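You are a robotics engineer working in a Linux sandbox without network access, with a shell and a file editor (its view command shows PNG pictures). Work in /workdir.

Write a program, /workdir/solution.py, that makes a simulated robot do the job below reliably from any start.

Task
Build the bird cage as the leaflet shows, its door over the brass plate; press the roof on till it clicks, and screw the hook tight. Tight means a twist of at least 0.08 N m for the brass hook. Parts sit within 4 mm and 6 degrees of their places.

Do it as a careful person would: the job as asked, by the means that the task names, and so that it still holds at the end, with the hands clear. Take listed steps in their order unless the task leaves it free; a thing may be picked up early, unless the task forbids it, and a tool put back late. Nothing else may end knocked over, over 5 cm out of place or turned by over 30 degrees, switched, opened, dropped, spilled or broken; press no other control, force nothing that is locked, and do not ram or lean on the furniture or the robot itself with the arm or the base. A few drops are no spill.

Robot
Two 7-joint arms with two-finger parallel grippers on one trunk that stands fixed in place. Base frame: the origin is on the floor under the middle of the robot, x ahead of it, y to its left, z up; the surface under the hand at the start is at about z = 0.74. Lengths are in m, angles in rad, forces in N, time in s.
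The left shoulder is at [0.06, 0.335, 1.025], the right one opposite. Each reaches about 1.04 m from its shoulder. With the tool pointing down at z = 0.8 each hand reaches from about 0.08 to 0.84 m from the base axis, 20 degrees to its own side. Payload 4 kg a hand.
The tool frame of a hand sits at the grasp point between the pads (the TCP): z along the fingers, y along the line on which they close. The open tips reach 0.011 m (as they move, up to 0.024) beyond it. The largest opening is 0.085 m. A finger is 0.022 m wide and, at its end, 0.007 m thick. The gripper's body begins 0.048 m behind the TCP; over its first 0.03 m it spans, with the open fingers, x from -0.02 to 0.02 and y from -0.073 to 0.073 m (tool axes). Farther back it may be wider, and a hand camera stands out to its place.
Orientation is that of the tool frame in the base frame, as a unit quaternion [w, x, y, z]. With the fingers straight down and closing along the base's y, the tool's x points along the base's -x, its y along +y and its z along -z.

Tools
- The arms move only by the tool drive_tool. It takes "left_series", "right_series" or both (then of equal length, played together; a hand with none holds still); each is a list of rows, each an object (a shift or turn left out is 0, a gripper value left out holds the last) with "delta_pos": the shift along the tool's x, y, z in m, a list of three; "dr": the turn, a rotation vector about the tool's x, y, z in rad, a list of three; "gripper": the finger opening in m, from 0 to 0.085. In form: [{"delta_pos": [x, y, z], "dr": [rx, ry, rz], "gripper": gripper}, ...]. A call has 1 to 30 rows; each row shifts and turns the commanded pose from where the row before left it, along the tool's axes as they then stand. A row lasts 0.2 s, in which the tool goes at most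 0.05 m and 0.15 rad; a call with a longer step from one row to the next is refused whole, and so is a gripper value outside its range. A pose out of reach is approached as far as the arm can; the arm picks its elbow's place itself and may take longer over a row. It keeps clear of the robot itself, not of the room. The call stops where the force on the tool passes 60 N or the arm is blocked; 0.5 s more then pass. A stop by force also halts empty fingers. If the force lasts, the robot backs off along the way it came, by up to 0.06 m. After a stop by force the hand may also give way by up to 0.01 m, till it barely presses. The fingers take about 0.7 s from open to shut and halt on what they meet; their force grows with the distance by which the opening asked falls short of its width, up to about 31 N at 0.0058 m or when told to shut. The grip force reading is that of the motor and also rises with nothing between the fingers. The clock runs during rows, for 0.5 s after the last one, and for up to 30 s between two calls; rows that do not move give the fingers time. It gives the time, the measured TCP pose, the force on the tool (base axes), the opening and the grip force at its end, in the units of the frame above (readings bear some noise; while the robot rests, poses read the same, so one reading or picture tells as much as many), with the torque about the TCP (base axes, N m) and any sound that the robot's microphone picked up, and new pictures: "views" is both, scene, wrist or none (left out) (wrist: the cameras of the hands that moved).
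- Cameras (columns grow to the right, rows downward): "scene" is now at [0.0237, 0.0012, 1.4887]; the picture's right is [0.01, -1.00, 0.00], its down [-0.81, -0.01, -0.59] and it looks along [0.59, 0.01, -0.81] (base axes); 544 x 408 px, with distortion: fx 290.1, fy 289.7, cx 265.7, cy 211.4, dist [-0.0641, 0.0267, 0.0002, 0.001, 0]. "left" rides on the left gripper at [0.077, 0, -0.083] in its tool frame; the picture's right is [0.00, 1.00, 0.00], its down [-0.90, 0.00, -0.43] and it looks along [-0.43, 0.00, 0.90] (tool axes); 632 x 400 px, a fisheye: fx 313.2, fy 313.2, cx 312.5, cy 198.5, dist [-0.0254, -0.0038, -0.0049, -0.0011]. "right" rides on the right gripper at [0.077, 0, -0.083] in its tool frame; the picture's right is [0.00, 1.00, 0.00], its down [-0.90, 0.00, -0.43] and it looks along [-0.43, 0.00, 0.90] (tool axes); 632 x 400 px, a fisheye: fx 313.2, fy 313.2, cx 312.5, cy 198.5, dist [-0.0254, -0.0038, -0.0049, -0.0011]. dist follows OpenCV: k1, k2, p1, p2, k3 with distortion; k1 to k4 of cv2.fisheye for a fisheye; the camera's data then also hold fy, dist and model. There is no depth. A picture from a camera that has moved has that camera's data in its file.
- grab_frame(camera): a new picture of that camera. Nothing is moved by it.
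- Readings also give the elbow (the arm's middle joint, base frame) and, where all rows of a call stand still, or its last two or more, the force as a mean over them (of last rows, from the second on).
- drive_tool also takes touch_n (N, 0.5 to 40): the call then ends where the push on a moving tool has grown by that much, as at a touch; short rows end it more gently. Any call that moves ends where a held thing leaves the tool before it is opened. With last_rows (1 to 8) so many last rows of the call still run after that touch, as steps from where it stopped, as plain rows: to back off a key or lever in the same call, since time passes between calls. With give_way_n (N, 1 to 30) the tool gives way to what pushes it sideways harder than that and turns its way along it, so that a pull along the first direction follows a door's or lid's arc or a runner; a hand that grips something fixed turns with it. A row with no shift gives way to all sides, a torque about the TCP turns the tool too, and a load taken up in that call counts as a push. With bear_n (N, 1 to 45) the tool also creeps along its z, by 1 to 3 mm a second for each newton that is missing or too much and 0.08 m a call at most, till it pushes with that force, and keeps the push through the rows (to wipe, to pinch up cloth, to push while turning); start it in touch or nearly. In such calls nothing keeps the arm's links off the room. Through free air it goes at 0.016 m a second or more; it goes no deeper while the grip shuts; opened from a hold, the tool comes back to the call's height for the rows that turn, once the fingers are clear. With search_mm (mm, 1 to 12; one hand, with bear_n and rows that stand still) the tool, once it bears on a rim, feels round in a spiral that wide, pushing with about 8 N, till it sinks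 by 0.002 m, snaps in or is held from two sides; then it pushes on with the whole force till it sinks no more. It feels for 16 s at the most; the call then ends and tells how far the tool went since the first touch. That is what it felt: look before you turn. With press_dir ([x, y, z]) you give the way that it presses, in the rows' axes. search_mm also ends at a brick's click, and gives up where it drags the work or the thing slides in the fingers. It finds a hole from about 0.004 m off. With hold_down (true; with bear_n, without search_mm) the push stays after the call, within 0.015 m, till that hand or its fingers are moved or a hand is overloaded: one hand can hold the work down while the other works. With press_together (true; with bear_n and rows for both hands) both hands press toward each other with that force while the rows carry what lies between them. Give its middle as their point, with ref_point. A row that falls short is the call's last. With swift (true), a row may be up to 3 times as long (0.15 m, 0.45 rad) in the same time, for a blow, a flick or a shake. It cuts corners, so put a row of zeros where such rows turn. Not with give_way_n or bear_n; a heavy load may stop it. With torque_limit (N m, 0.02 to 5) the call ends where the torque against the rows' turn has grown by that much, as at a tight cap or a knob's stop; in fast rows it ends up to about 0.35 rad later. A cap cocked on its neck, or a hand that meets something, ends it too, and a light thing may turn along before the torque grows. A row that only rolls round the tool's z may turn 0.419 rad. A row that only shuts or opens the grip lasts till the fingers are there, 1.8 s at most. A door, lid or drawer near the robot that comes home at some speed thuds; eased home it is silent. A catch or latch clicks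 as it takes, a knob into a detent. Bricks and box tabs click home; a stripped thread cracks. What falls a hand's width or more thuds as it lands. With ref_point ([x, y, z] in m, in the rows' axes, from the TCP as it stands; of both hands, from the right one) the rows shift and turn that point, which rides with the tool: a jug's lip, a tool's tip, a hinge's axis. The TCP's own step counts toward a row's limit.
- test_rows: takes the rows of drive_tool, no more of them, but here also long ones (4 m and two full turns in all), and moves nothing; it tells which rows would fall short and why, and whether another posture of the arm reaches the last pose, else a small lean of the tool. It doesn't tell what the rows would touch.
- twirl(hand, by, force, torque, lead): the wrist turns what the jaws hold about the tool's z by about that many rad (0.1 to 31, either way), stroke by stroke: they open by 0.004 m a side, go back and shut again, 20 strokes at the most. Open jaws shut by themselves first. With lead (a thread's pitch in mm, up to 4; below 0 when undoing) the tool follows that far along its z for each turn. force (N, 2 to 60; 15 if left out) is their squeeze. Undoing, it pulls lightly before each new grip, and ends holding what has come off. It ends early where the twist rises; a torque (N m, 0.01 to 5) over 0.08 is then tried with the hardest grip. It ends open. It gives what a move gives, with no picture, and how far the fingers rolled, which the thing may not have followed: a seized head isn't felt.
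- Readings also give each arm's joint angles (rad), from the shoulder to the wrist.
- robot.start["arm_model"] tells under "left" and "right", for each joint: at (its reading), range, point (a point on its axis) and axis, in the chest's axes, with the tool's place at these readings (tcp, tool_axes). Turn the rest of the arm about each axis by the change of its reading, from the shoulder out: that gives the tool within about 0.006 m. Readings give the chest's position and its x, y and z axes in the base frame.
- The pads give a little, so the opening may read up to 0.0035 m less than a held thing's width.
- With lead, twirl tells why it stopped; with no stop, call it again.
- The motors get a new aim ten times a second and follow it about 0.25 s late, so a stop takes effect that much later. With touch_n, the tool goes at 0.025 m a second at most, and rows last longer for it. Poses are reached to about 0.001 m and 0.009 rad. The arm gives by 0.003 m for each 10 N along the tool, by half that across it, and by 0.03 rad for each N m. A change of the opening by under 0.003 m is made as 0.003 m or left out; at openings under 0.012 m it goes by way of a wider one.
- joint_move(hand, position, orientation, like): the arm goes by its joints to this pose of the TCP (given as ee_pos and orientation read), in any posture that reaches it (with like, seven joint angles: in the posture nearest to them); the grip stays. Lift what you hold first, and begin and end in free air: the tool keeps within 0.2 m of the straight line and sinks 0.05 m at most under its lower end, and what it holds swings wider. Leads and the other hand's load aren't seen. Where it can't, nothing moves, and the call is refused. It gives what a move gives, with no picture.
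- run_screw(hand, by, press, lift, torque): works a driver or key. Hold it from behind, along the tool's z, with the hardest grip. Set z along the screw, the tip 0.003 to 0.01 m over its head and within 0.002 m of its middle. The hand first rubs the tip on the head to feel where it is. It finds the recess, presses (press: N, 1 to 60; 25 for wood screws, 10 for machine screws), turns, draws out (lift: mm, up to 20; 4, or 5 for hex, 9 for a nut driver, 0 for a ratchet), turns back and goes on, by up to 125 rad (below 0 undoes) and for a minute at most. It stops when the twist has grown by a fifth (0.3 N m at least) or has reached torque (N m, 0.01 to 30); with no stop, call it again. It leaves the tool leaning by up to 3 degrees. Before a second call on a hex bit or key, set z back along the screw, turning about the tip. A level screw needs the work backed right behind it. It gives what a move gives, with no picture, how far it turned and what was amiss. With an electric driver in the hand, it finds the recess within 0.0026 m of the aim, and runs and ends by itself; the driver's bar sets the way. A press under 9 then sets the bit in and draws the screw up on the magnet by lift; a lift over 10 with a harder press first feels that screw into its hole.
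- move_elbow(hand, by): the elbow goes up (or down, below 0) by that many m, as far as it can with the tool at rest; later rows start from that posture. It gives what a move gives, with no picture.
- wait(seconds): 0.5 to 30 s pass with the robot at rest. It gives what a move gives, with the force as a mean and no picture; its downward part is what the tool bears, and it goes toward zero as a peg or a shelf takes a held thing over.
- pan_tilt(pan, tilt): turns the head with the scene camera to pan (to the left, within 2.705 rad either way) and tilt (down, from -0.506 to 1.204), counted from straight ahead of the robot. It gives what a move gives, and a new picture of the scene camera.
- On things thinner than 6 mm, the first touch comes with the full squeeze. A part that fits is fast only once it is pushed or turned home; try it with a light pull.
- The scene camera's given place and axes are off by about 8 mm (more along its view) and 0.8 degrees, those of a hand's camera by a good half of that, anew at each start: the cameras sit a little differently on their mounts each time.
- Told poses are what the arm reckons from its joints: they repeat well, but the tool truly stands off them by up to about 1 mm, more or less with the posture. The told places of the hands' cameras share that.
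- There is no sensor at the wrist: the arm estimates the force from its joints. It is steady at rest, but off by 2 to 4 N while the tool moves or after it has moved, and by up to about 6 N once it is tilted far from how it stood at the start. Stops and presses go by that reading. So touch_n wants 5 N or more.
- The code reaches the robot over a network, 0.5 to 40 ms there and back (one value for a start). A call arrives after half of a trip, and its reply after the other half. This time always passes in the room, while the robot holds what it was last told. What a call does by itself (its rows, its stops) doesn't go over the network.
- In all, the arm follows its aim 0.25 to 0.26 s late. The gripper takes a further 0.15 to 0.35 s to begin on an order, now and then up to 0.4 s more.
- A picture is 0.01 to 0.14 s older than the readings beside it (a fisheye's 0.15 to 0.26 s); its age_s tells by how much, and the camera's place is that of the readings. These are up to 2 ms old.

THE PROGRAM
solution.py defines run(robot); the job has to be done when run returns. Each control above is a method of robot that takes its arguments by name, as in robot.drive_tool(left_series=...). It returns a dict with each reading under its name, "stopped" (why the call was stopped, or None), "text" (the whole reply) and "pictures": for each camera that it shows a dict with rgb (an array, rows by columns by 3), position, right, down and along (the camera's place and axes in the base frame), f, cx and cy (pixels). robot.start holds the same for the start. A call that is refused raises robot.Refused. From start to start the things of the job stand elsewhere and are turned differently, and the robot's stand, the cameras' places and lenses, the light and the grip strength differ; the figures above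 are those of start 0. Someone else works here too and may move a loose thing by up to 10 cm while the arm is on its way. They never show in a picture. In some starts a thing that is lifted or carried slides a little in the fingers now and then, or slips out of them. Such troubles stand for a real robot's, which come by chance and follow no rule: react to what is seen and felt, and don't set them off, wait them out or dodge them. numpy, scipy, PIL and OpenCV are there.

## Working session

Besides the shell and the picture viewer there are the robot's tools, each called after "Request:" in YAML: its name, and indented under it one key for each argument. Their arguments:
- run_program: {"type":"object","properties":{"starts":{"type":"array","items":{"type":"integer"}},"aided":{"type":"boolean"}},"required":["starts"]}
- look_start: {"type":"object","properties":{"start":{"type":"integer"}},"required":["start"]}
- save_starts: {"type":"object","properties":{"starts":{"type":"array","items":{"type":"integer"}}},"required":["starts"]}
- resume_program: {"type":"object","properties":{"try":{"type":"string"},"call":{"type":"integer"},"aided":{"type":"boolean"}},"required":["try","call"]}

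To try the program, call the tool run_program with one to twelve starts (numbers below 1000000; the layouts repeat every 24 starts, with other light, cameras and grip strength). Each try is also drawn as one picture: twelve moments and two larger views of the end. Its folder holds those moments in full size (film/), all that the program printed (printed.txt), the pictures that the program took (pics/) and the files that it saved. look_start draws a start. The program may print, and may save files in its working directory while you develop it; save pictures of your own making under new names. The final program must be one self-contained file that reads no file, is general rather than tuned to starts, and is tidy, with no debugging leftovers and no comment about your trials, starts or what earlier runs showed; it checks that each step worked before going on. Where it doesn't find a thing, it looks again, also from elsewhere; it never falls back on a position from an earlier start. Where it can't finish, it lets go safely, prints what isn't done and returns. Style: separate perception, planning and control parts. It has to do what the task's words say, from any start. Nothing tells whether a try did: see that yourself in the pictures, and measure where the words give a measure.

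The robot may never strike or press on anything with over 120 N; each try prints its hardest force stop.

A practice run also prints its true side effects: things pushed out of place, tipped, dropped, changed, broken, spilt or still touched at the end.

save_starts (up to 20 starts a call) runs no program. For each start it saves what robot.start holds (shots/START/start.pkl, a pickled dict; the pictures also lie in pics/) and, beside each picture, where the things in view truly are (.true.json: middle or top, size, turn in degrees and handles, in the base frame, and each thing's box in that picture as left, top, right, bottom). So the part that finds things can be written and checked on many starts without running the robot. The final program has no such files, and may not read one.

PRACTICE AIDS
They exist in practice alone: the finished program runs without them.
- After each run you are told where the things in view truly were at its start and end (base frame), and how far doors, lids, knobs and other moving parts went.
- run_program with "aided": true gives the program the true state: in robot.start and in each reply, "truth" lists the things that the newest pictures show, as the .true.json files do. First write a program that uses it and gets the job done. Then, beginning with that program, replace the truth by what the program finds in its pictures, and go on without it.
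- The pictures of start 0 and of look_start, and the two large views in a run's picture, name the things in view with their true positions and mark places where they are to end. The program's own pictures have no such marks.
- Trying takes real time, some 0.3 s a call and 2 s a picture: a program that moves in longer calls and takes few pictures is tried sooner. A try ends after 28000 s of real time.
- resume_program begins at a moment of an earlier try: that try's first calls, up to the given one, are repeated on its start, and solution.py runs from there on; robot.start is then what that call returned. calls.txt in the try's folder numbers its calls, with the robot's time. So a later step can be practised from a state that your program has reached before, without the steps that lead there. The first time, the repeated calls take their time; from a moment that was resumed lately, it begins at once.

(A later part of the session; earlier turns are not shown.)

View /workdir/pics/v.png

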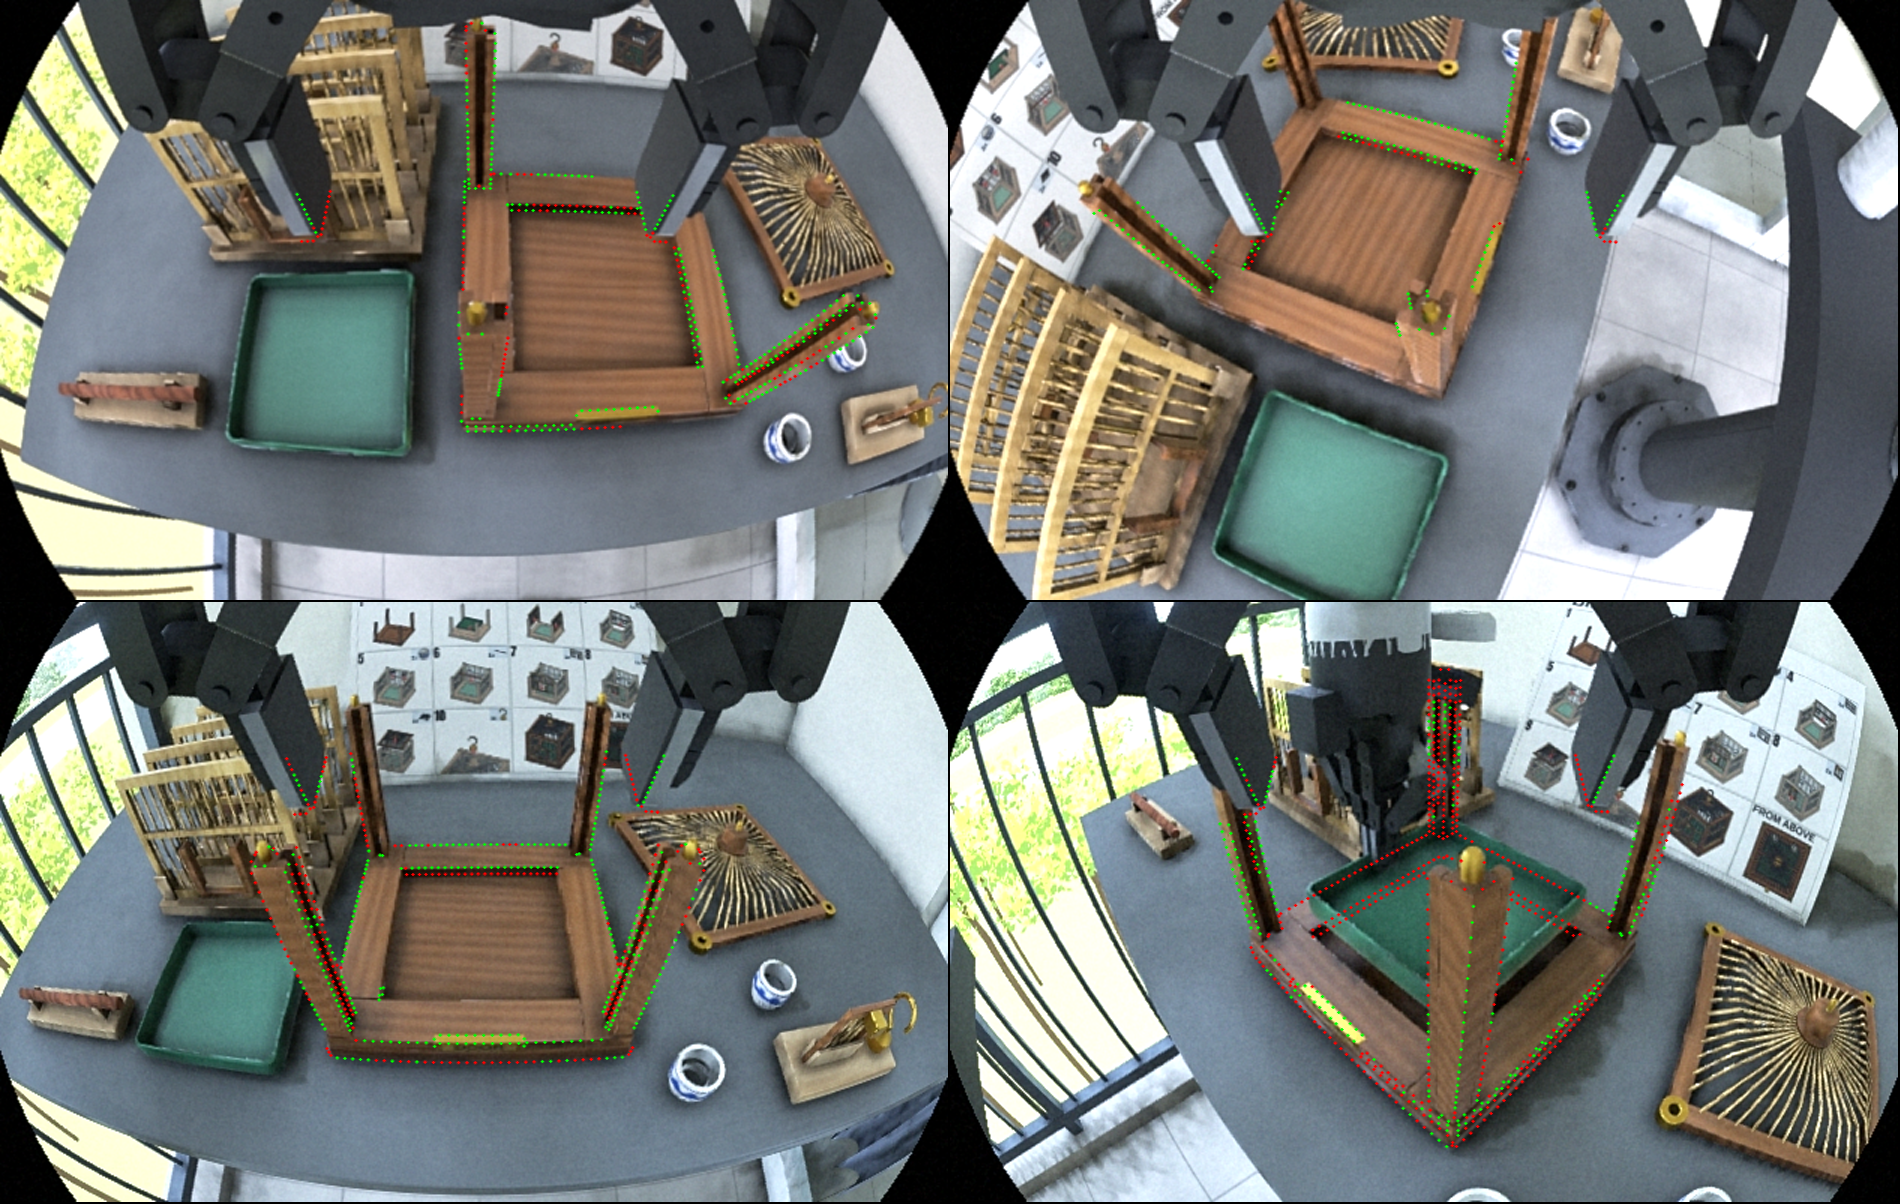

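```bash
cd /workdir && ls -la . src dev runs shots && wc -l src/* dev/*
```

```text
.:
total 48
drwxr-xr-x  8 agent agent 4096 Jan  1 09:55 .
drwxr-xr-x 22 root  root  4096 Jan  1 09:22 ..
drwxr-xr-x  2 agent agent 4096 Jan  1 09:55 dev
drwxr-xr-x  2 agent agent 4096 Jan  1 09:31 pics
drwxr-xr-x  8 agent agent 4096 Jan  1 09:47 runs
drwxr-xr-x 14 agent agent 4096 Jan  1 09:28 shots
-rw-r--r--  1 agent agent 7177 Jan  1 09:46 solution.py
drwxr-xr-x  2 agent agent 4096 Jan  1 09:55 src
drwxr-xr-x  3 agent agent 4096 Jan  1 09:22 start0
-rw-r--r--  1 agent agent  518 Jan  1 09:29 tab.py

dev:
total 64
drwxr-xr-x 2 agent agent 4096 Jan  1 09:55 .
drwxr-xr-x 8 agent agent 4096 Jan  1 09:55 ..
-rw-r--r-- 1 agent agent 2273 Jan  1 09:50 ba.py
-rw-r--r-- 1 agent agent  293 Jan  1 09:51 cal0.pkl
-rw-r--r-- 1 agent agent  907 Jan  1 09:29 e1.py
-rw-r--r-- 1 agent agent 1472 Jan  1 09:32 e2.py
-rw-r--r-- 1 agent agent  859 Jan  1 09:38 e3.py
-rw-r--r-- 1 agent agent 1366 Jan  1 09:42 e4.py
-rw-r--r-- 1 agent agent 1801 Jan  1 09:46 e5.py
-rw-r--r-- 1 agent agent 1270 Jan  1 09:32 kin.py
-rw-r--r-- 1 agent agent 2814 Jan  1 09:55 lib.py
-rw-r--r-- 1 agent agent 1711 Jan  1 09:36 meas.py
-rw-r--r-- 1 agent agent 1857 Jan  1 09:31 view.py
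-rw-r--r-- 1 agent agent 5376 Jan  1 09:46 x2.py
-rw-r--r-- 1 agent agent 2495 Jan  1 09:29 xlib.py

runs:
total 32
drwxr-xr-x 8 agent agent 4096 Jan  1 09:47 .
drwxr-xr-x 8 agent agent 4096 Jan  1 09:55 ..
drwxr-xr-x 3 agent agent 4096 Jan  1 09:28 002_start1
drwxr-xr-x 4 agent agent 4096 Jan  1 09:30 003_start0
drwxr-xr-x 4 agent agent 4096 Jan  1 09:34 004_start0
drwxr-xr-x 4 agent agent 4096 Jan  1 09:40 005_start0
drwxr-xr-x 4 agent agent 4096 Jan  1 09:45 006_start0
drwxr-xr-x 4 agent agent 4096 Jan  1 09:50 007_start0

shots:
total 56
drwxr-xr-x 14 agent agent 4096 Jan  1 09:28 .
drwxr-xr-x  8 agent agent 4096 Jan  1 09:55 ..
drwxr-xr-x  3 agent agent 4096 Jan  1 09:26 0
drwxr-xr-x  3 agent agent 4096 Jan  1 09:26 1
drwxr-xr-x  3 agent agent 4096 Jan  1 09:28 10
drwxr-xr-x  3 agent agent 4096 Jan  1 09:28 11
drwxr-xr-x  3 agent agent 4096 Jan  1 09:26 2
drwxr-xr-x  3 agent agent 4096 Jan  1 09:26 3
drwxr-xr-x  3 agent agent 4096 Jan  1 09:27 4
drwxr-xr-x  3 agent agent 4096 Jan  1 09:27 5
drwxr-xr-x  3 agent agent 4096 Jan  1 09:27 6
drwxr-xr-x  3 agent agent 4096 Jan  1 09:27 7
drwxr-xr-x  3 agent agent 4096 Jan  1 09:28 8
drwxr-xr-x  3 agent agent 4096 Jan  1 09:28 9

src:
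total 40
drwxr-xr-x 2 agent agent  4096 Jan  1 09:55 .
drwxr-xr-x 8 agent agent  4096 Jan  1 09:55 ..
-rw-r--r-- 1 agent agent  2239 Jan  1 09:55 00_head.py
-rw-r--r-- 1 agent agent 10491 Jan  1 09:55 10_models.py
-rw-r--r-- 1 agent agent 14204 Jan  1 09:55 20_vision.py
   92 src/00_head.py
  220 src/10_models.py
  295 src/20_vision.py
   44 dev/ba.py
    1 dev/cal0.pkl
   20 dev/e1.py
   19 dev/e2.py
   24 dev/e3.py
   25 dev/e4.py
   30 dev/e5.py
   26 dev/kin.py
   42 dev/lib.py
   32 dev/meas.py
   39 dev/view.py
   95 dev/x2.py
   48 dev/xlib.py
 1052 total
```

```bash
cd /workdir && cat src/00_head.py src/10_models.py
```

```text
"""Builds the bird cage in the leaflet's order with two arms.

The file has four parts:
  models      the measured shapes of the kit's parts, the hand and the room
  perception  finds parts in the pictures and fits their poses to the edges seen
  planning    arm postures, grips and the place to which the grille rack is drawn
  control     arm moves, and the assembly steps with their checks

Poses are 4 x 4 matrices in the base frame, in metres. Shapes are written in millimetres.
"""
import itertools
import math
from collections import namedtuple

import cv2
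import numpy as np
from scipy.ndimage import gaussian_filter1d
from scipy.spatial.transform import Rotation

MM = 0.001
DEG = math.pi / 180
TABLE_Z = 0.74
UP = np.array([0.0, 0.0, 1.0])


def shift(x=0.0, y=0.0, z=0.0):
    pose = np.eye(4)
    pose[:3, 3] = x, y, z
    return pose


def turn(axis, degrees):
    i, j = {"x": (1, 2), "y": (2, 0), "z": (0, 1)}[axis]
    pose = np.eye(4)
    pose[i, i] = pose[j, j] = math.cos(degrees * DEG)
    pose[j, i] = math.sin(degrees * DEG)
    pose[i, j] = -pose[j, i]
    return pose


def twist(six):
    """The pose of a shift and a rotation vector."""
    pose = shift(*six[:3])
    pose[:3, :3] = Rotation.from_rotvec(six[3:]).as_matrix()
    return pose


def untwist(pose):
    return np.r_[pose[:3, 3], Rotation.from_matrix(pose[:3, :3]).as_rotvec()]


def inverse(pose):
    result = np.eye(4)
    result[:3, :3] = pose[:3, :3].T
    result[:3, 3] = -pose[:3, :3].T @ pose[:3, 3]
    return result


def apply(pose, points):
    return np.asarray(points) @ pose[:3, :3].T + pose[:3, 3]


def unit(vectors):
    return vectors / (np.linalg.norm(vectors, axis=-1, keepdims=True) + 1e-12)


def raised(pose, height):
    return shift(z=height) @ pose


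def yaw_of(pose):
    return math.atan2(pose[1, 0], pose[0, 0]) / DEG


def tilt_of(pose):
    return math.acos(min(1.0, pose[2, 2])) / DEG


def upright(x, y, z, yaw):
    return shift(x, y, z) @ turn("z", yaw)


def gap(a, b):
    """Distance (m) and angle (degrees) between two poses."""
    six = untwist(inverse(a) @ b)
    return np.linalg.norm(six[:3]), np.linalg.norm(six[3:]) / DEG


def blend(a, b, share):
    return a @ twist(untwist(inverse(a) @ b) * share)


# ======================================================================================
# Models
# ======================================================================================

# Colour of each material against the table's grey: log brightness, log(R/B), log(G/R),
# then the spread of each.
MATERIALS = {
    "table": (0.0, 0.0, 0.0, 0.6, 0.14, 0.08),
    "wood": (-0.1, 0.85, -0.42, 0.7, 0.25, 0.13),
    "bamboo": (0.45, 0.80, -0.19, 0.6, 0.25, 0.09),
    "pine": (0.25, 0.55, -0.20, 0.6, 0.20, 0.09),
    "brass": (0.3, 1.45, -0.20, 0.7, 0.45, 0.11),
    "green": (-0.1, -0.25, 0.55, 0.6, 0.25, 0.25),
    "china": (0.8, 0.0, 0.0, 0.35, 0.16, 0.09),
    "blue": (-0.2, -0.7, 0.2, 0.8, 0.5, 0.25),
    "rubber": (-0.7, 0.0, 0.0, 0.6, 0.25, 0.15),
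    "hollow": (-0.5, 0.2, -0.05, 0.9, 0.7, 0.3),
    "unknown": (0.0, 0.0, 0.0, 3.0, 3.0, 3.0),
    "hand": (0.0, 0.0, 0.0, 3.0, 3.0, 3.0),
}
MATERIAL = {name: index for index, name in enumerate(MATERIALS)}
COLOURS = np.array(list(MATERIALS.values()), np.float32)

Solid = namedtuple("Solid", "pose half round material traced")


def box(material, x, y, z, traced=True):
    spans = np.array([x, y, z], float) * MM
    return Solid(shift(*spans.mean(1)), abs(spans[:, 1] - spans[:, 0]) / 2, False, material, traced)


def rod(material, start, end, diameter, traced=True):
    start, end = np.array(start, float) * MM, np.array(end, float) * MM
    pose = shift(*(start + end) / 2)
    pose[:3, :3] = Rotation.align_vectors([end - start], [UP])[0].as_matrix()
    half = np.array([diameter * MM, diameter * MM, np.linalg.norm(end - start)]) / 2
    return Solid(pose, half, True, material, traced)


def disc(material, diameter, z, at=(0, 0), traced=True):
    return rod(material, (*at, z[0]), (*at, z[1]), diameter, traced)


def wire(material, points, diameter):
    return [rod(material, a, b, diameter) for a, b in zip(points, points[1:])]


def copies(solids, yaws):
    return [s._replace(pose=turn("z", yaw) @ s.pose) for yaw in yaws for s in solids]


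def both(span):
    return [span, (-span[1], -span[0])]


class Shape:
    """A rigid thing made of boxes and cylinders, with points along its edges."""

    def __init__(self, solids, spacing=4.0):
        self.solids = solids
        self.spacing = spacing * MM
        self.axes = np.array([s.pose[:3, :3] for s in solids])
        self.centres = np.array([s.pose[:3, 3] for s in solids])
        self.halves = np.array([s.half for s in solids])
        self.round = np.array([s.round for s in solids])
        self.materials = np.array([MATERIAL[s.material] for s in solids])
        extent = np.einsum("mij,mj->mi", abs(self.axes), self.halves)
        self.low, self.high = (self.centres - extent).min(0), (self.centres + extent).max(0)
        self.creases = [edge for s in solids if s.traced for edge in self._creases(s)]

    def _along(self, half):
        count = int(2 * half / self.spacing)
        return ((np.arange(count) + 0.5) * 2 / max(count, 1) - 1) * max(half - MM, 0)

    def _creases(self, solid):
        axes = solid.pose[:3, :3]
        if solid.round:
            if solid.half[0] > 4 * MM:
                count = int(2 * math.pi * solid.half[0] / self.spacing) + 4
                angle = np.arange(count) * 2 * math.pi / count
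                out = np.c_[np.cos(angle), np.sin(angle), np.zeros(count)]
                for end in (-1, 1):
                    points = (out + end * UP) * solid.half
                    yield apply(solid.pose, points), np.cross(UP, out) @ axes.T
            return
        for i in range(3):
            steps = self._along(solid.half[i])
            for signs in itertools.product((-1, 1), repeat=2):
                points = np.tile(np.insert(signs, i, 0) * solid.half, (len(steps), 1))
                points[:, i] = steps
                yield apply(solid.pose, points), np.tile(axes[:, i], (len(steps), 1))

    def edges(self, eye):
        """Edge points and their directions, with the outlines of cylinders seen from eye."""
        edges = list(self.creases)
        for solid in self.solids:
            if solid.round and solid.traced:
                axis, centre = solid.pose[:3, 2], solid.pose[:3, 3]
                side = unit(np.cross(axis, centre - eye)) * solid.half[0]
                line = centre + np.outer(self._along(solid.half[2]), axis)
                edges += [(line + sign * side, np.tile(axis, (len(line), 1))) for sign in (-1, 1)]
        return np.vstack([e[0] for e in edges]), np.vstack([e[1] for e in edges])

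    def cast(self, eye, rays):
        """Depth, solid index and face normal of each ray's first hit."""
        start = np.einsum("mji,mj->mi", self.axes, eye - self.centres)[:, None]
        way = rays @ self.axes + 1e-12
        half = self.halves[:, None]
        near = (-np.sign(way) * half - start) / way
        far = (np.sign(way) * half - start) / way
        curved = self.round
        a = (way[curved, :, :2] ** 2).sum(2)
        b = (way[curved, :, :2] * start[curved, :, :2]).sum(2)
        c = (start[curved, :, :2] ** 2).sum(2) - half[curved, :, 0] ** 2
        root = np.sqrt(np.maximum(b * b - a * c, 0))
        near[curved, :, :2] = ((-b - root) / a)[..., None]
        far[curved, :, :2] = ((-b + root) / a)[..., None]
        entry = near.max(2)
        entry[(entry >= far.min(2)) | (entry <= 0)] = np.inf
        first, each = entry.argmin(0), np.arange(len(rays))
        return entry[first, each], first, self.axes[first, :, near[first, each].argmax(1)]


GROOVE = 95 * MM        # from the cage's middle to the plane of a grille
SILL = 26 * MM          # the grilles stand this high in the frame
RECESS = 18 * MM        # and the floor pan this high
POST_TOP = 179 * MM
PIN_TOP = 189 * MM
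PIN = 97.5              # mm from the middle to a pin or eyelet, along each axis

FRAME = Shape(
    [box("wood", (-108, 108), (-108, 108), (0, 18)),
     box("brass", (-106.5, -100), (-30, 30), (18, 26.5))]
    + copies([box("wood", (72, 106), (-106, 72), (18, 26)),
              box("wood", (92, 104), (92, 104), (26, 179)),
              box("wood", (86, 92), (98.5, 104), (26, 179)),
              box("wood", (98.5, 104), (86, 92), (26, 179)),
              box("wood", (86, 91.5), (86, 91.5), (26, 179)),
              disc("brass", 6.5, (179, 188), (PIN, PIN))], (0, 90, 180, 270)), spacing=6)

PAN = Shape([box("green", (-69, 69), (-69, 69), (0, 3), traced=False)]
            + copies([box("green", (67, 70), (-65, 65), (0, 22))], (0, 90, 180, 270)), spacing=6)

GRILLE_TOP = 148 * MM
BARS = np.arange(-6, 7) * 12.5


def grille(extras, opening=0):
    """x runs along a grille, y through it and z up from its foot."""
    rails = [box("bamboo", (-90, 90), (-3, 3), (136, 148)),
             box("bamboo", (-80, 80), (-3, 3), (78, 85)),
             box("bamboo", (-80, 80), (-3, 3), (0, 10))]
    stiles = [box("bamboo", x, (-3, 3), (0, 136)) for x in both((80, 90))]
    bars = [rod("bamboo", (x, 0, 85 if abs(x) < opening else 10), (x, 0, 136), 3, traced=False)
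            for x in BARS]
    return Shape(rails + stiles + bars + extras, spacing=5)


def ring(x):
    angles = np.linspace(0, 2 * math.pi, 17)
    return wire("brass", [(x + 18.5 * math.cos(a), 24 + 18.5 * math.sin(a), 98) for a in angles], 3)


SIDE_GRILLE = grille([box("wood", (-11, 11), (3, 17), (64, 68))]
                     + [box("wood", x, (3, 17), (68, 82)) for x in both((7.5, 11))])
BACK_GRILLE = grille(ring(-45) + ring(45))
FRONT_GRILLE = grille([box("wood", (-34, 34), (-13, -3), (6, 12))]
                      + [box("wood", x, (-13, -3), (12, 68)) for x in both((30.5, 34))]
                      + [box("wood", x, (-13, -10), (12, 68)) for x in both((26, 30.5))], opening=28)

SHELF = 18 * MM         # top of each holder's base plate
SLOTS = np.array([-83.5, -35, 20, 75]) * MM
RACK = Shape([box("pine", (-100, 100), (-100, 100), (0, 18))]
             + [box("pine", x, (slot / MM + y[0], slot / MM + y[1]), (18, 50), traced=False)
                for slot in SLOTS for x in both((75, 92)) for y in both((3.5, 7.5))], spacing=6)

PERCH = Shape([rod("wood", (-90, 0, 0), (90, 0, 0), 12)])
PERCH_HOLDER = Shape([box("pine", (-80, 80), (-22, 22), (0, 18))])

CUP = Shape([disc("china", 30, (0, 11), traced=False), disc("blue", 37, (11, 27), traced=False),
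             disc("china", 37, (27, 31)), disc("hollow", 30, (30, 31.05))], spacing=3)

DOOR = Shape([box("wood", (-29, 29), (-2, 2), (61, 72)), box("wood", (-22, 22), (-2, 2), (0, 8)),
              box("brass", (-6, 6), (-20, -2), (55, 69))]
             + [box("wood", x, (-2, 2), (0, 61)) for x in both((22, 29))]
             + [rod("bamboo", (x, 0, 8), (x, 0, 61), 3, traced=False) for x in (-11, 0, 11)], spacing=3)
DOOR_HOLDER = Shape([box("pine", (-65, 65), (-30, 30), (0, 18))]
                    + [box("pine", (-54, 4), y, (18, 42)) for y in both((3, 7))])

HOOK = Shape([disc("brass", 26, (0, 14))]
             + wire("brass", [(0, 0, 14), (0, 0, 25)]
                    + [(16 * math.cos(a * DEG), 0, 45 + 16 * math.sin(a * DEG)) for a in range(-60, 211, 30)], 4.5),
             spacing=3)

ROOF = Shape([disc("wood", 39, (30, 35)), disc("wood", 27, (35, 52)), disc("brass", 5.5, (52, 63))]
             + copies([box("wood", (90, 104), (-90, 90), (0, 9)),
                       disc("brass", 21, (0, 10), (PIN, PIN)),
                       disc("hollow", 9, (9, 10.05), (PIN, PIN))]
                      + [rod("bamboo", (17, y / 5, 31), (92, y, 11), 3, traced=False) for y in np.arange(-6, 7) * 14.5],
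                      (0, 90, 180, 270)))

TABLE = Shape([box("table", (430, 1120), (-600, 550), (700, 740), traced=False)])


def fingertip(opening):
    """How far the fingertips reach beyond the TCP at this opening."""
    return 0.011 + math.sqrt(0.0572 ** 2 - (opening / 2 - 0.005) ** 2) - 0.0432


def hand_shape(opening):
    """The pads, and a generous hull of the gripper and wrist, in the tool frame."""
    inner, tip = opening / 2 / MM, fingertip(opening) / MM
    solids = [disc("hand", 84, (-150, -70), traced=False), disc("hand", 96, (-350, -150), traced=False)]
    for side in (-1, 1):
        solids += [box("rubber", (-11, 11), (side * inner, side * (inner + 7)), (tip - 37, tip)),
                   box("hand", (-12, 12), (side * (inner + 7), side * (inner + 20)), (tip - 37, tip - 1), False),
                   box("hand", (-21, 21), (side * min(inner, 20), side * (inner + 45)), (-90, tip - 33), False)]
    return Shape(solids, spacing=2)
```

```bash
cd /workdir && cat src/20_vision.py dev/lib.py
```

```text
# ======================================================================================
# Perception: pictures, and the fitting of shapes to their edges
# ======================================================================================

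# The hand camera as told, in the tool frame.
MOUNT = shift(0.0772, 0, -0.0832) @ turn("y", -25.45) @ turn("z", 90)


def spread(*mm_and_degrees):
    """How far a pose may be off, along and about its own x, y and z; 0 holds it fixed."""
    return np.array(mm_and_degrees, float) * [MM, MM, MM, DEG, DEG, DEG]


ARM_ERROR = spread(0.7, 0.7, 0.7, 0.12, 0.12, 0.12)
MOUNT_ERROR = spread(4, 4, 5, 0.5, 0.5, 0.5)


class Thing:
    """A shape at a pose; the pose is None while it is unknown."""

    def __init__(self, name, shape, pose=None):
        self.name, self.shape, self.pose = name, shape, pose


class Camera:
    """What is learnt about one camera: its mounting error and its colour cast."""

    def __init__(self, name):
        self.name = name
        self.pose = np.eye(4)
        self.grey = None


class Picture:
    """One picture. Its pose is the error of the arm that carried the camera."""

    def __init__(self, data, camera, opening=None):
        self.data, self.camera = data, camera
        self.rgb = data["rgb"].astype(np.float32)
        u, _, vt = np.linalg.svd(np.array([data["right"], data["down"], data["along"]]).T)
        self.told = shift(*data["position"])
        self.told[:3, :3] = u @ vt
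        self.pose = np.eye(4)
        self.pads = None if opening is None else hand_shape(opening)
        self.grey = None

    @property
    def carrier(self):
        return self.told @ self.pose

    @property
    def tool(self):
        return self.carrier @ inverse(MOUNT)

    @property
    def view(self):
        return self.carrier @ self.camera.pose

    def project(self, points):
        """Pixel positions of points, and which of them lie in the picture."""
        x, y, z = np.moveaxis(apply(inverse(self.view), points), -1, 0)
        data, k = self.data, self.data["dist"]
        radius = np.hypot(x, y) + 1e-12
        angle = np.arctan2(radius, z)
        if data["model"] == "fisheye":
            a2 = np.minimum(angle, 1.2) ** 2
            scale = angle * (1 + a2 * (k[0] + a2 * (k[1] + a2 * (k[2] + a2 * k[3])))) / radius
            u, v = x * scale, y * scale
        else:
            a, b = x / np.maximum(z, 1e-3), y / np.maximum(z, 1e-3)
            r2 = a * a + b * b
            scale = 1 + r2 * (k[0] + r2 * (k[1] + r2 * k[4]))
            u = a * scale + 2 * k[2] * a * b + k[3] * (r2 + 2 * a * a)
            v = b * scale + 2 * k[3] * a * b + k[2] * (r2 + 2 * b * b)
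        pixels = np.stack([data["f"] * u + data["cx"], data["fy"] * v + data["cy"]], -1)
        height, width = self.rgb.shape[:2]
        inside = (angle < 1.02) & (pixels > 3).all(-1) & (pixels < (width - 4, height - 4)).all(-1)
        return pixels, inside

    def sample(self, pixels):
        pixels = np.clip(pixels, -10, 2000).astype(np.float32)
        return cv2.remap(self.rgb, pixels, None, cv2.INTER_CUBIC, borderMode=cv2.BORDER_REPLICATE)

    def tones(self, colours):
        """Colours in the terms of MATERIALS."""
        if self.grey is None:
            self.grey = self._table_grey()
        return raw_tones(colours) - self.grey

    def _table_grey(self):
        x, y = np.meshgrid(np.arange(0.44, 1.0, 0.006), np.arange(-0.58, 0.54, 0.006))
        pixels, inside = self.project(np.dstack([x, y, np.full_like(x, TABLE_Z)]))
        tones = raw_tones(self.sample(pixels))[inside]
        grey = np.array([4.4, -0.15, 0.08], np.float32) if self.camera.grey is None else self.camera.grey
        for width in (0.3, 0.2, 0.12, 0.1):
            alike = abs(tones[:, 1:] - grey[1:]).max(1) < width
            if alike.sum() > 300:
                grey = np.median(tones[alike], 0)
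        self.camera.grey = grey
        return grey


def raw_tones(colours):
    r, g, b = np.moveaxis(np.log(np.maximum(colours, 0) + 6), -1, 0)
    return np.stack([0.3 * r + 0.55 * g + 0.15 * b, r - b, g - r], -1)


def likeness(tones, colours):
    """0 to 1: how well tones agree with rows of COLOURS."""
    return np.exp(-0.5 * (((tones - colours[..., :3]) / colours[..., 3:]) ** 2).sum(-1))


def first_hits(things, eye, rays):
    """Depth, material and face normal of what each ray meets first."""
    depth = np.full(len(rays), 10.0)
    material = np.full(len(rays), MATERIAL["unknown"])
    normal = np.zeros((len(rays), 3))
    for thing in things:
        shape = thing.shape
        start, ways = apply(inverse(thing.pose), eye), rays @ thing.pose[:3, :3] + 1e-12
        a, b = (shape.low - start) / ways, (shape.high - start) / ways
        entry = np.maximum(np.minimum(a, b).max(1), 0)
        near = np.flatnonzero((entry < np.maximum(a, b).min(1)) & (entry < depth))
        if len(near):
            distance, solid, face = shape.cast(start, ways[near])
            hit = distance < depth[near]
            depth[near[hit]] = distance[hit]
            material[near[hit]] = shape.materials[solid[hit]]
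            normal[near[hit]] = face[hit] @ thing.pose[:3, :3].T
    return depth, material, normal


class Trace:
    """The edges of one thing that one picture should show, and the evidence across each."""
    STEP = 0.5

    def __init__(self, picture, thing, scenery, reach):
        self.picture, self.thing = picture, thing
        self._select(scenery)
        if len(self.points):
            self._scan(reach)

    def _select(self, scenery):
        picture, pose = self.picture, self.thing.pose
        eye = picture.view[:3, 3]
        local, tangent = self.thing.shape.edges(apply(inverse(pose), eye))
        points, tangent = apply(pose, local), tangent @ pose[:3, :3].T
        across = np.cross(unit(points - eye), tangent)
        keep = picture.project(points)[1] & (np.linalg.norm(across, axis=1) > 0.25)
        local, points, tangent, across = local[keep], points[keep], tangent[keep], unit(across[keep])
        distance = np.linalg.norm(points - eye, axis=1)
        steps = np.array([-1.8, -0.15, 0.15, 1.8])[:, None, None] / picture.data["f"]
        rays = unit(unit(points - eye) + steps * across).reshape(-1, 3)
        depth, material, normal = (a.reshape(4, len(points), *a.shape[1:]) for a in first_hits(scenery, eye, rays))

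        def same_face(i, j):
            return (material[i] == material[j]) & (np.linalg.norm(abs(normal[i]) - abs(normal[j]), axis=1) < 0.3)

        keep = abs(depth[1:3].min(0) - distance) < 1.5 * MM
        keep &= same_face(0, 1) & same_face(2, 3) & ~same_face(1, 2)
        keep &= (material != MATERIAL["hand"]).all(0) & (depth.min(0) > distance - 12 * MM)
        self.points, self.sides = local[keep], material[1:3, keep]
        self.tangent, self.across = tangent[keep], across[keep]

    def _scan(self, reach):
        picture, points = self.picture, apply(self.thing.pose, self.points)
        self.pixels = picture.project(points)[0]
        along = unit(picture.project(points + 1e-4 * self.tangent)[0] - self.pixels)
        self.normal = along[:, ::-1] * (1, -1)
        side = picture.project(points + 1e-4 * self.across)[0] - self.pixels
        self.normal *= np.sign((self.normal * side).sum(1))[:, None]
        offsets = np.arange(-reach - 2, reach + 2.01, self.STEP)
        lines = self.pixels[:, None] + offsets[:, None] * self.normal[:, None]
        colours = np.mean([picture.sample(lines + k * along[:, None]) for k in (-2, -1, 0, 1, 2)], 0)
        self.offsets = offsets[4:-4]
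        slope = np.linalg.norm(colours[:, 2:] - colours[:, :-2], axis=2)
        before, slope, after = slope[:, 2:-4], slope[:, 3:-3], slope[:, 4:-2]
        peak = (slope >= before) & (slope > after)
        self.places = self.offsets + self.STEP * peak * (after - before) / (2 * (2 * slope - before - after) + 1e-6)
        tones = picture.tones(colours)
        plausible = [0.12 + likeness(tones[:, part], COLOURS[materials][:, None]) ** 0.5
                     for part, materials in zip((slice(1, -7), slice(7, -1)), self.sides)]
        contrast = (slope / (0.14 * colours[:, 4:-4].mean(2) + 6)) ** 2
        self.evidence = peak * contrast / (1 + contrast) * plausible[0] * plausible[1]

    def linearise(self):
        """Where each edge lies across its scan line now, and how that changes as it moves."""
        points = apply(self.thing.pose, self.points)
        moved = points + 1e-5 * np.vstack([np.zeros(3), np.eye(3)])[:, None]
        offsets = ((self.picture.project(moved)[0] - self.pixels) * self.normal).sum(2)
        return points, offsets[0], (offsets[1:] - offsets[0]).T / 1e-5


class Fit:
    """Adjusts the poses of things, cameras and pictures till the shapes' edges meet those seen.

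    free maps each of them to its spread; targets are the things whose edges are used.
    """
    NOISE = 1.0     # pixels; more than one edge point's error, as neighbours err alike

    def __init__(self, pictures, targets, scenery, free, fingers=False):
        self.pictures, self.targets, self.free, self.fingers = pictures, targets, free, fingers
        self.scenery = [t for t in scenery if t not in targets and t.pose is not None] + targets
        self.prior = {item: item.pose for item in free}
        self.scale = np.concatenate(list(free.values()))
        self.state = np.zeros(len(self.scale))
        self.traces, self.found = [], []
        self.information = np.eye(len(self.scale))

    def _set(self, state):
        self.state = state
        for item, six in zip(self.free, (state * self.scale).reshape(-1, 6)):
            item.pose = self.prior[item] @ twist(six)

    def _trace(self, reach):
        self.traces = []
        for picture in self.pictures:
            hand = [] if picture.pads is None else [Thing("pads", picture.pads, picture.tool)]
            for thing in self.targets + (hand if self.fingers else []):
                trace = Trace(picture, thing, self.scenery + hand, reach)
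                if len(trace.points):
                    self.traces.append(trace)

    def _linearise(self):
        offsets, rows = [], []
        for trace in self.traces:
            picture, riding = trace.picture, trace.thing not in self.targets
            if riding:
                trace.thing.pose = picture.tool
            points, offset, gradient = trace.linearise()
            movers = {trace.thing: (trace.thing.pose, 1), picture.camera: (picture.view, -1)}
            if not riding:
                movers[picture] = (picture.carrier, -1)
            block = np.zeros((len(points), len(self.free), 6))
            for index, item in enumerate(self.free):
                if item in movers:
                    pose, sign = movers[item]
                    axes = (pose @ inverse(item.pose) @ self.prior[item])[:3, :3]
                    block[:, index] = sign * np.c_[gradient @ axes, np.cross(points - pose[:3, 3], gradient) @ axes]
            offsets.append(offset)
            rows.append(block.reshape(len(points), -1) * self.scale)
        return np.concatenate(offsets), np.vstack(rows)

    def search(self, reach=14):
        """Draws many poses from the spreads and narrows down on those with most evidence."""
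        self._trace(reach)
        if not self.traces:
            return self
        offsets, rows = self._linearise()
        evidence = np.vstack([trace.evidence for trace in self.traces])
        some = slice(None, None, len(rows) // 400 + 1)
        offsets, rows, evidence = offsets[some], rows[some], evidence[some]
        chance = np.random.default_rng(0)
        draws = self.state + 1.2 * chance.standard_normal((3000, len(self.state))) * (self.scale > 0)
        draws[0] = self.state
        for blur in (reach / 5, reach / 7, reach / 10, 1.0, 0.7):
            smooth = gaussian_filter1d(evidence, blur / Trace.STEP, axis=1, mode="constant")
            smooth = np.log(0.15 + smooth * 2.5 * blur / Trace.STEP)
            smooth = np.pad(smooth - smooth.mean(1, keepdims=True), ((0, 0), (1, 1)))
            bins = np.rint((offsets + (draws - self.state) @ rows.T + reach) / Trace.STEP).astype(int) + 1
            score = smooth[np.arange(len(rows)), np.clip(bins, 0, smooth.shape[1] - 1)].sum(1)
            best = draws[np.argsort(2 * (draws ** 2).sum(1) - score)[:40]]
            steps = best[chance.integers(40, size=1500)] - best[chance.integers(40, size=1500)]
            draws = np.vstack([best, best[chance.integers(40, size=1500)] + steps * chance.random((1500, 1))])
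        self._set(best[0])
        return self

    def refine(self, widths=(2.0, 1.5, 1.0)):
        """Least squares on the nearest good edges, taken from ever narrower bands."""
        for band in (widths, (0.8, 0.7, 0.6)):
            self._trace(math.ceil(3 * band[0]))
            if not self.traces:
                break
            evidence = np.vstack([trace.evidence for trace in self.traces])
            places = np.vstack([trace.places for trace in self.traces])
            for width in np.repeat(band, 2):
                offsets, rows = self._linearise()
                misses = places - offsets[:, None]
                weights = evidence * np.exp(-0.5 * (misses / width) ** 2)
                best = np.arange(len(rows)), weights.argmax(1)
                miss, weight = misses[best], weights[best] / self.NOISE ** 2
                self.information = rows.T @ (rows * weight[:, None]) + np.eye(len(self.state))
                self._set(self.state + np.linalg.solve(self.information, rows.T @ (weight * miss) - self.state))
            hits = (abs(miss) < 1.0) & (evidence[best] > 0.2)
            self.found = np.split(hits, np.cumsum([len(trace.points) for trace in self.traces])[:-1])
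        return self

    def support(self, thing, picture=None):
        """The share of a thing's edges against other materials that was found where it should be."""
        hits = [found[trace.sides[0] != trace.sides[1]] for trace, found in zip(self.traces, self.found)
                if trace.thing is thing and picture in (None, trace.picture)]
        hits = np.concatenate(hits + [np.zeros(5, bool)])
        return hits.mean()


import glob,pickle,sys,os
for _f in sorted(glob.glob('/workdir/src/*.py')): exec(compile(open(_f).read(),_f,'exec'))
np.set_printoptions(suppress=True,precision=2,linewidth=170)
def load(p): return pickle.load(open(p,'rb'))
def path(p):
    if p.endswith('.pkl'): return p
    r,n=p.split('/'); return glob.glob(f'/workdir/runs/{int(r):03d}_*/{n}.pkl')[0]
def pic(p,cams):
    d=load(path(p)); h=d['cam']; P=Picture(d,cams[h],d['state'].get(h+'_gripper_width')); P.name=p; return P
def save(p,im): cv2.imwrite(p,np.ascontiguousarray(im[:,:,::-1]))
def sheet(ims,n=3,p='/workdir/pics/v.png'):
    H=max(i.shape[0] for i in ims);W=max(i.shape[1] for i in ims)
    ims=[np.pad(i,((0,H-i.shape[0]+2),(0,W-i.shape[1]+2),(0,0))) for i in ims]
    while len(ims)%n: ims.append(ims[0]*0)
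    save(p,np.vstack([np.hstack(ims[i:i+n]) for i in range(0,len(ims),n)]))
def overlay(fit,P,s=2,crop=None,size=None,only=None):
    tr=[(t,f) for t,f in zip(fit.traces,fit.found) if t.picture is P]
    im=P.data['rgb']; g=min(2.0,110/np.median(im)); im=np.clip(im*g,0,255).astype(np.uint8)
    x0=y0=0
    if crop:
        px=np.vstack([t.pixels for t,f in tr if only is None or t.thing in only] or [np.array([[0,0],[631,399]])]); lo=np.maximum(px.min(0)-12,0).astype(int); hi=(px.max(0)+12).astype(int)
        x0,y0=lo; im=im[y0:hi[1],x0:hi[0]]; s=min(size/max(im.shape[:2]),6)
    im=cv2.resize(im,None,fx=s,fy=s,interpolation=cv2.INTER_CUBIC)
    for t,f in tr:
        px=(P.project(apply(t.thing.pose,t.points))[0]-(x0,y0)+0.5)*s-0.5
        for p,ok in zip(px,f): cv2.circle(im,(int(p[0]*16),int(p[1]*16)),16,(0,255,0) if ok else (255,0,0),-1,cv2.LINE_AA,4)
    return im[::-1,::-1].copy() if P.pads is not None else im
def mmdeg(T): return untwist(T)/spread(1,1,1,1,1,1)
def grid(P,T,w,h,px=500,step=10,o2=(0,0),plane='xy',off=0,label='',gain=None):
    """rectified view of a plane of pose T (mm)"""
    res=w/px; U,V=np.meshgrid(o2[0]-w/2+np.arange(px)*res,o2[1]+h/2-np.arange(int(h/res))*res)
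    L=np.full(U.shape+(3,),float(off)); L[...,'xyz'.index(plane[0])]=U; L[...,'xyz'.index(plane[1])]=V
    im=P.sample(P.project(apply(T,L*MM))[0]); im=np.clip(im*(gain or min(2.5,120/np.median(im))),0,255).astype(np.uint8); H=im.shape[0]
    us=np.arange(np.ceil((o2[0]-w/2)/step),(o2[0]+w/2)/step)*step; vs=np.arange(np.ceil((o2[1]-h/2)/step),(o2[1]+h/2)/step)*step
    k=max(1,int(np.ceil(30*res/step)))
    for u in us:
        X=int(round((u-o2[0]+w/2)/res))
        if round(u/step)%k==0: cv2.putText(im,'%d'%u,(X-10,H-4),0,0.36,(255,255,0),1)
        for v in vs: cv2.drawMarker(im,(X,int(round((h/2-(v-o2[1]))/res))),(0,255,255),cv2.MARKER_CROSS,4,1)
    for v in vs: cv2.putText(im,'%d'%v,(1,int(round((h/2-(v-o2[1]))/res))+4),0,0.36,(255,255,0),1)
    cv2.putText(im,label,(40,14),0,0.5,(255,255,255),1)
    return im
```

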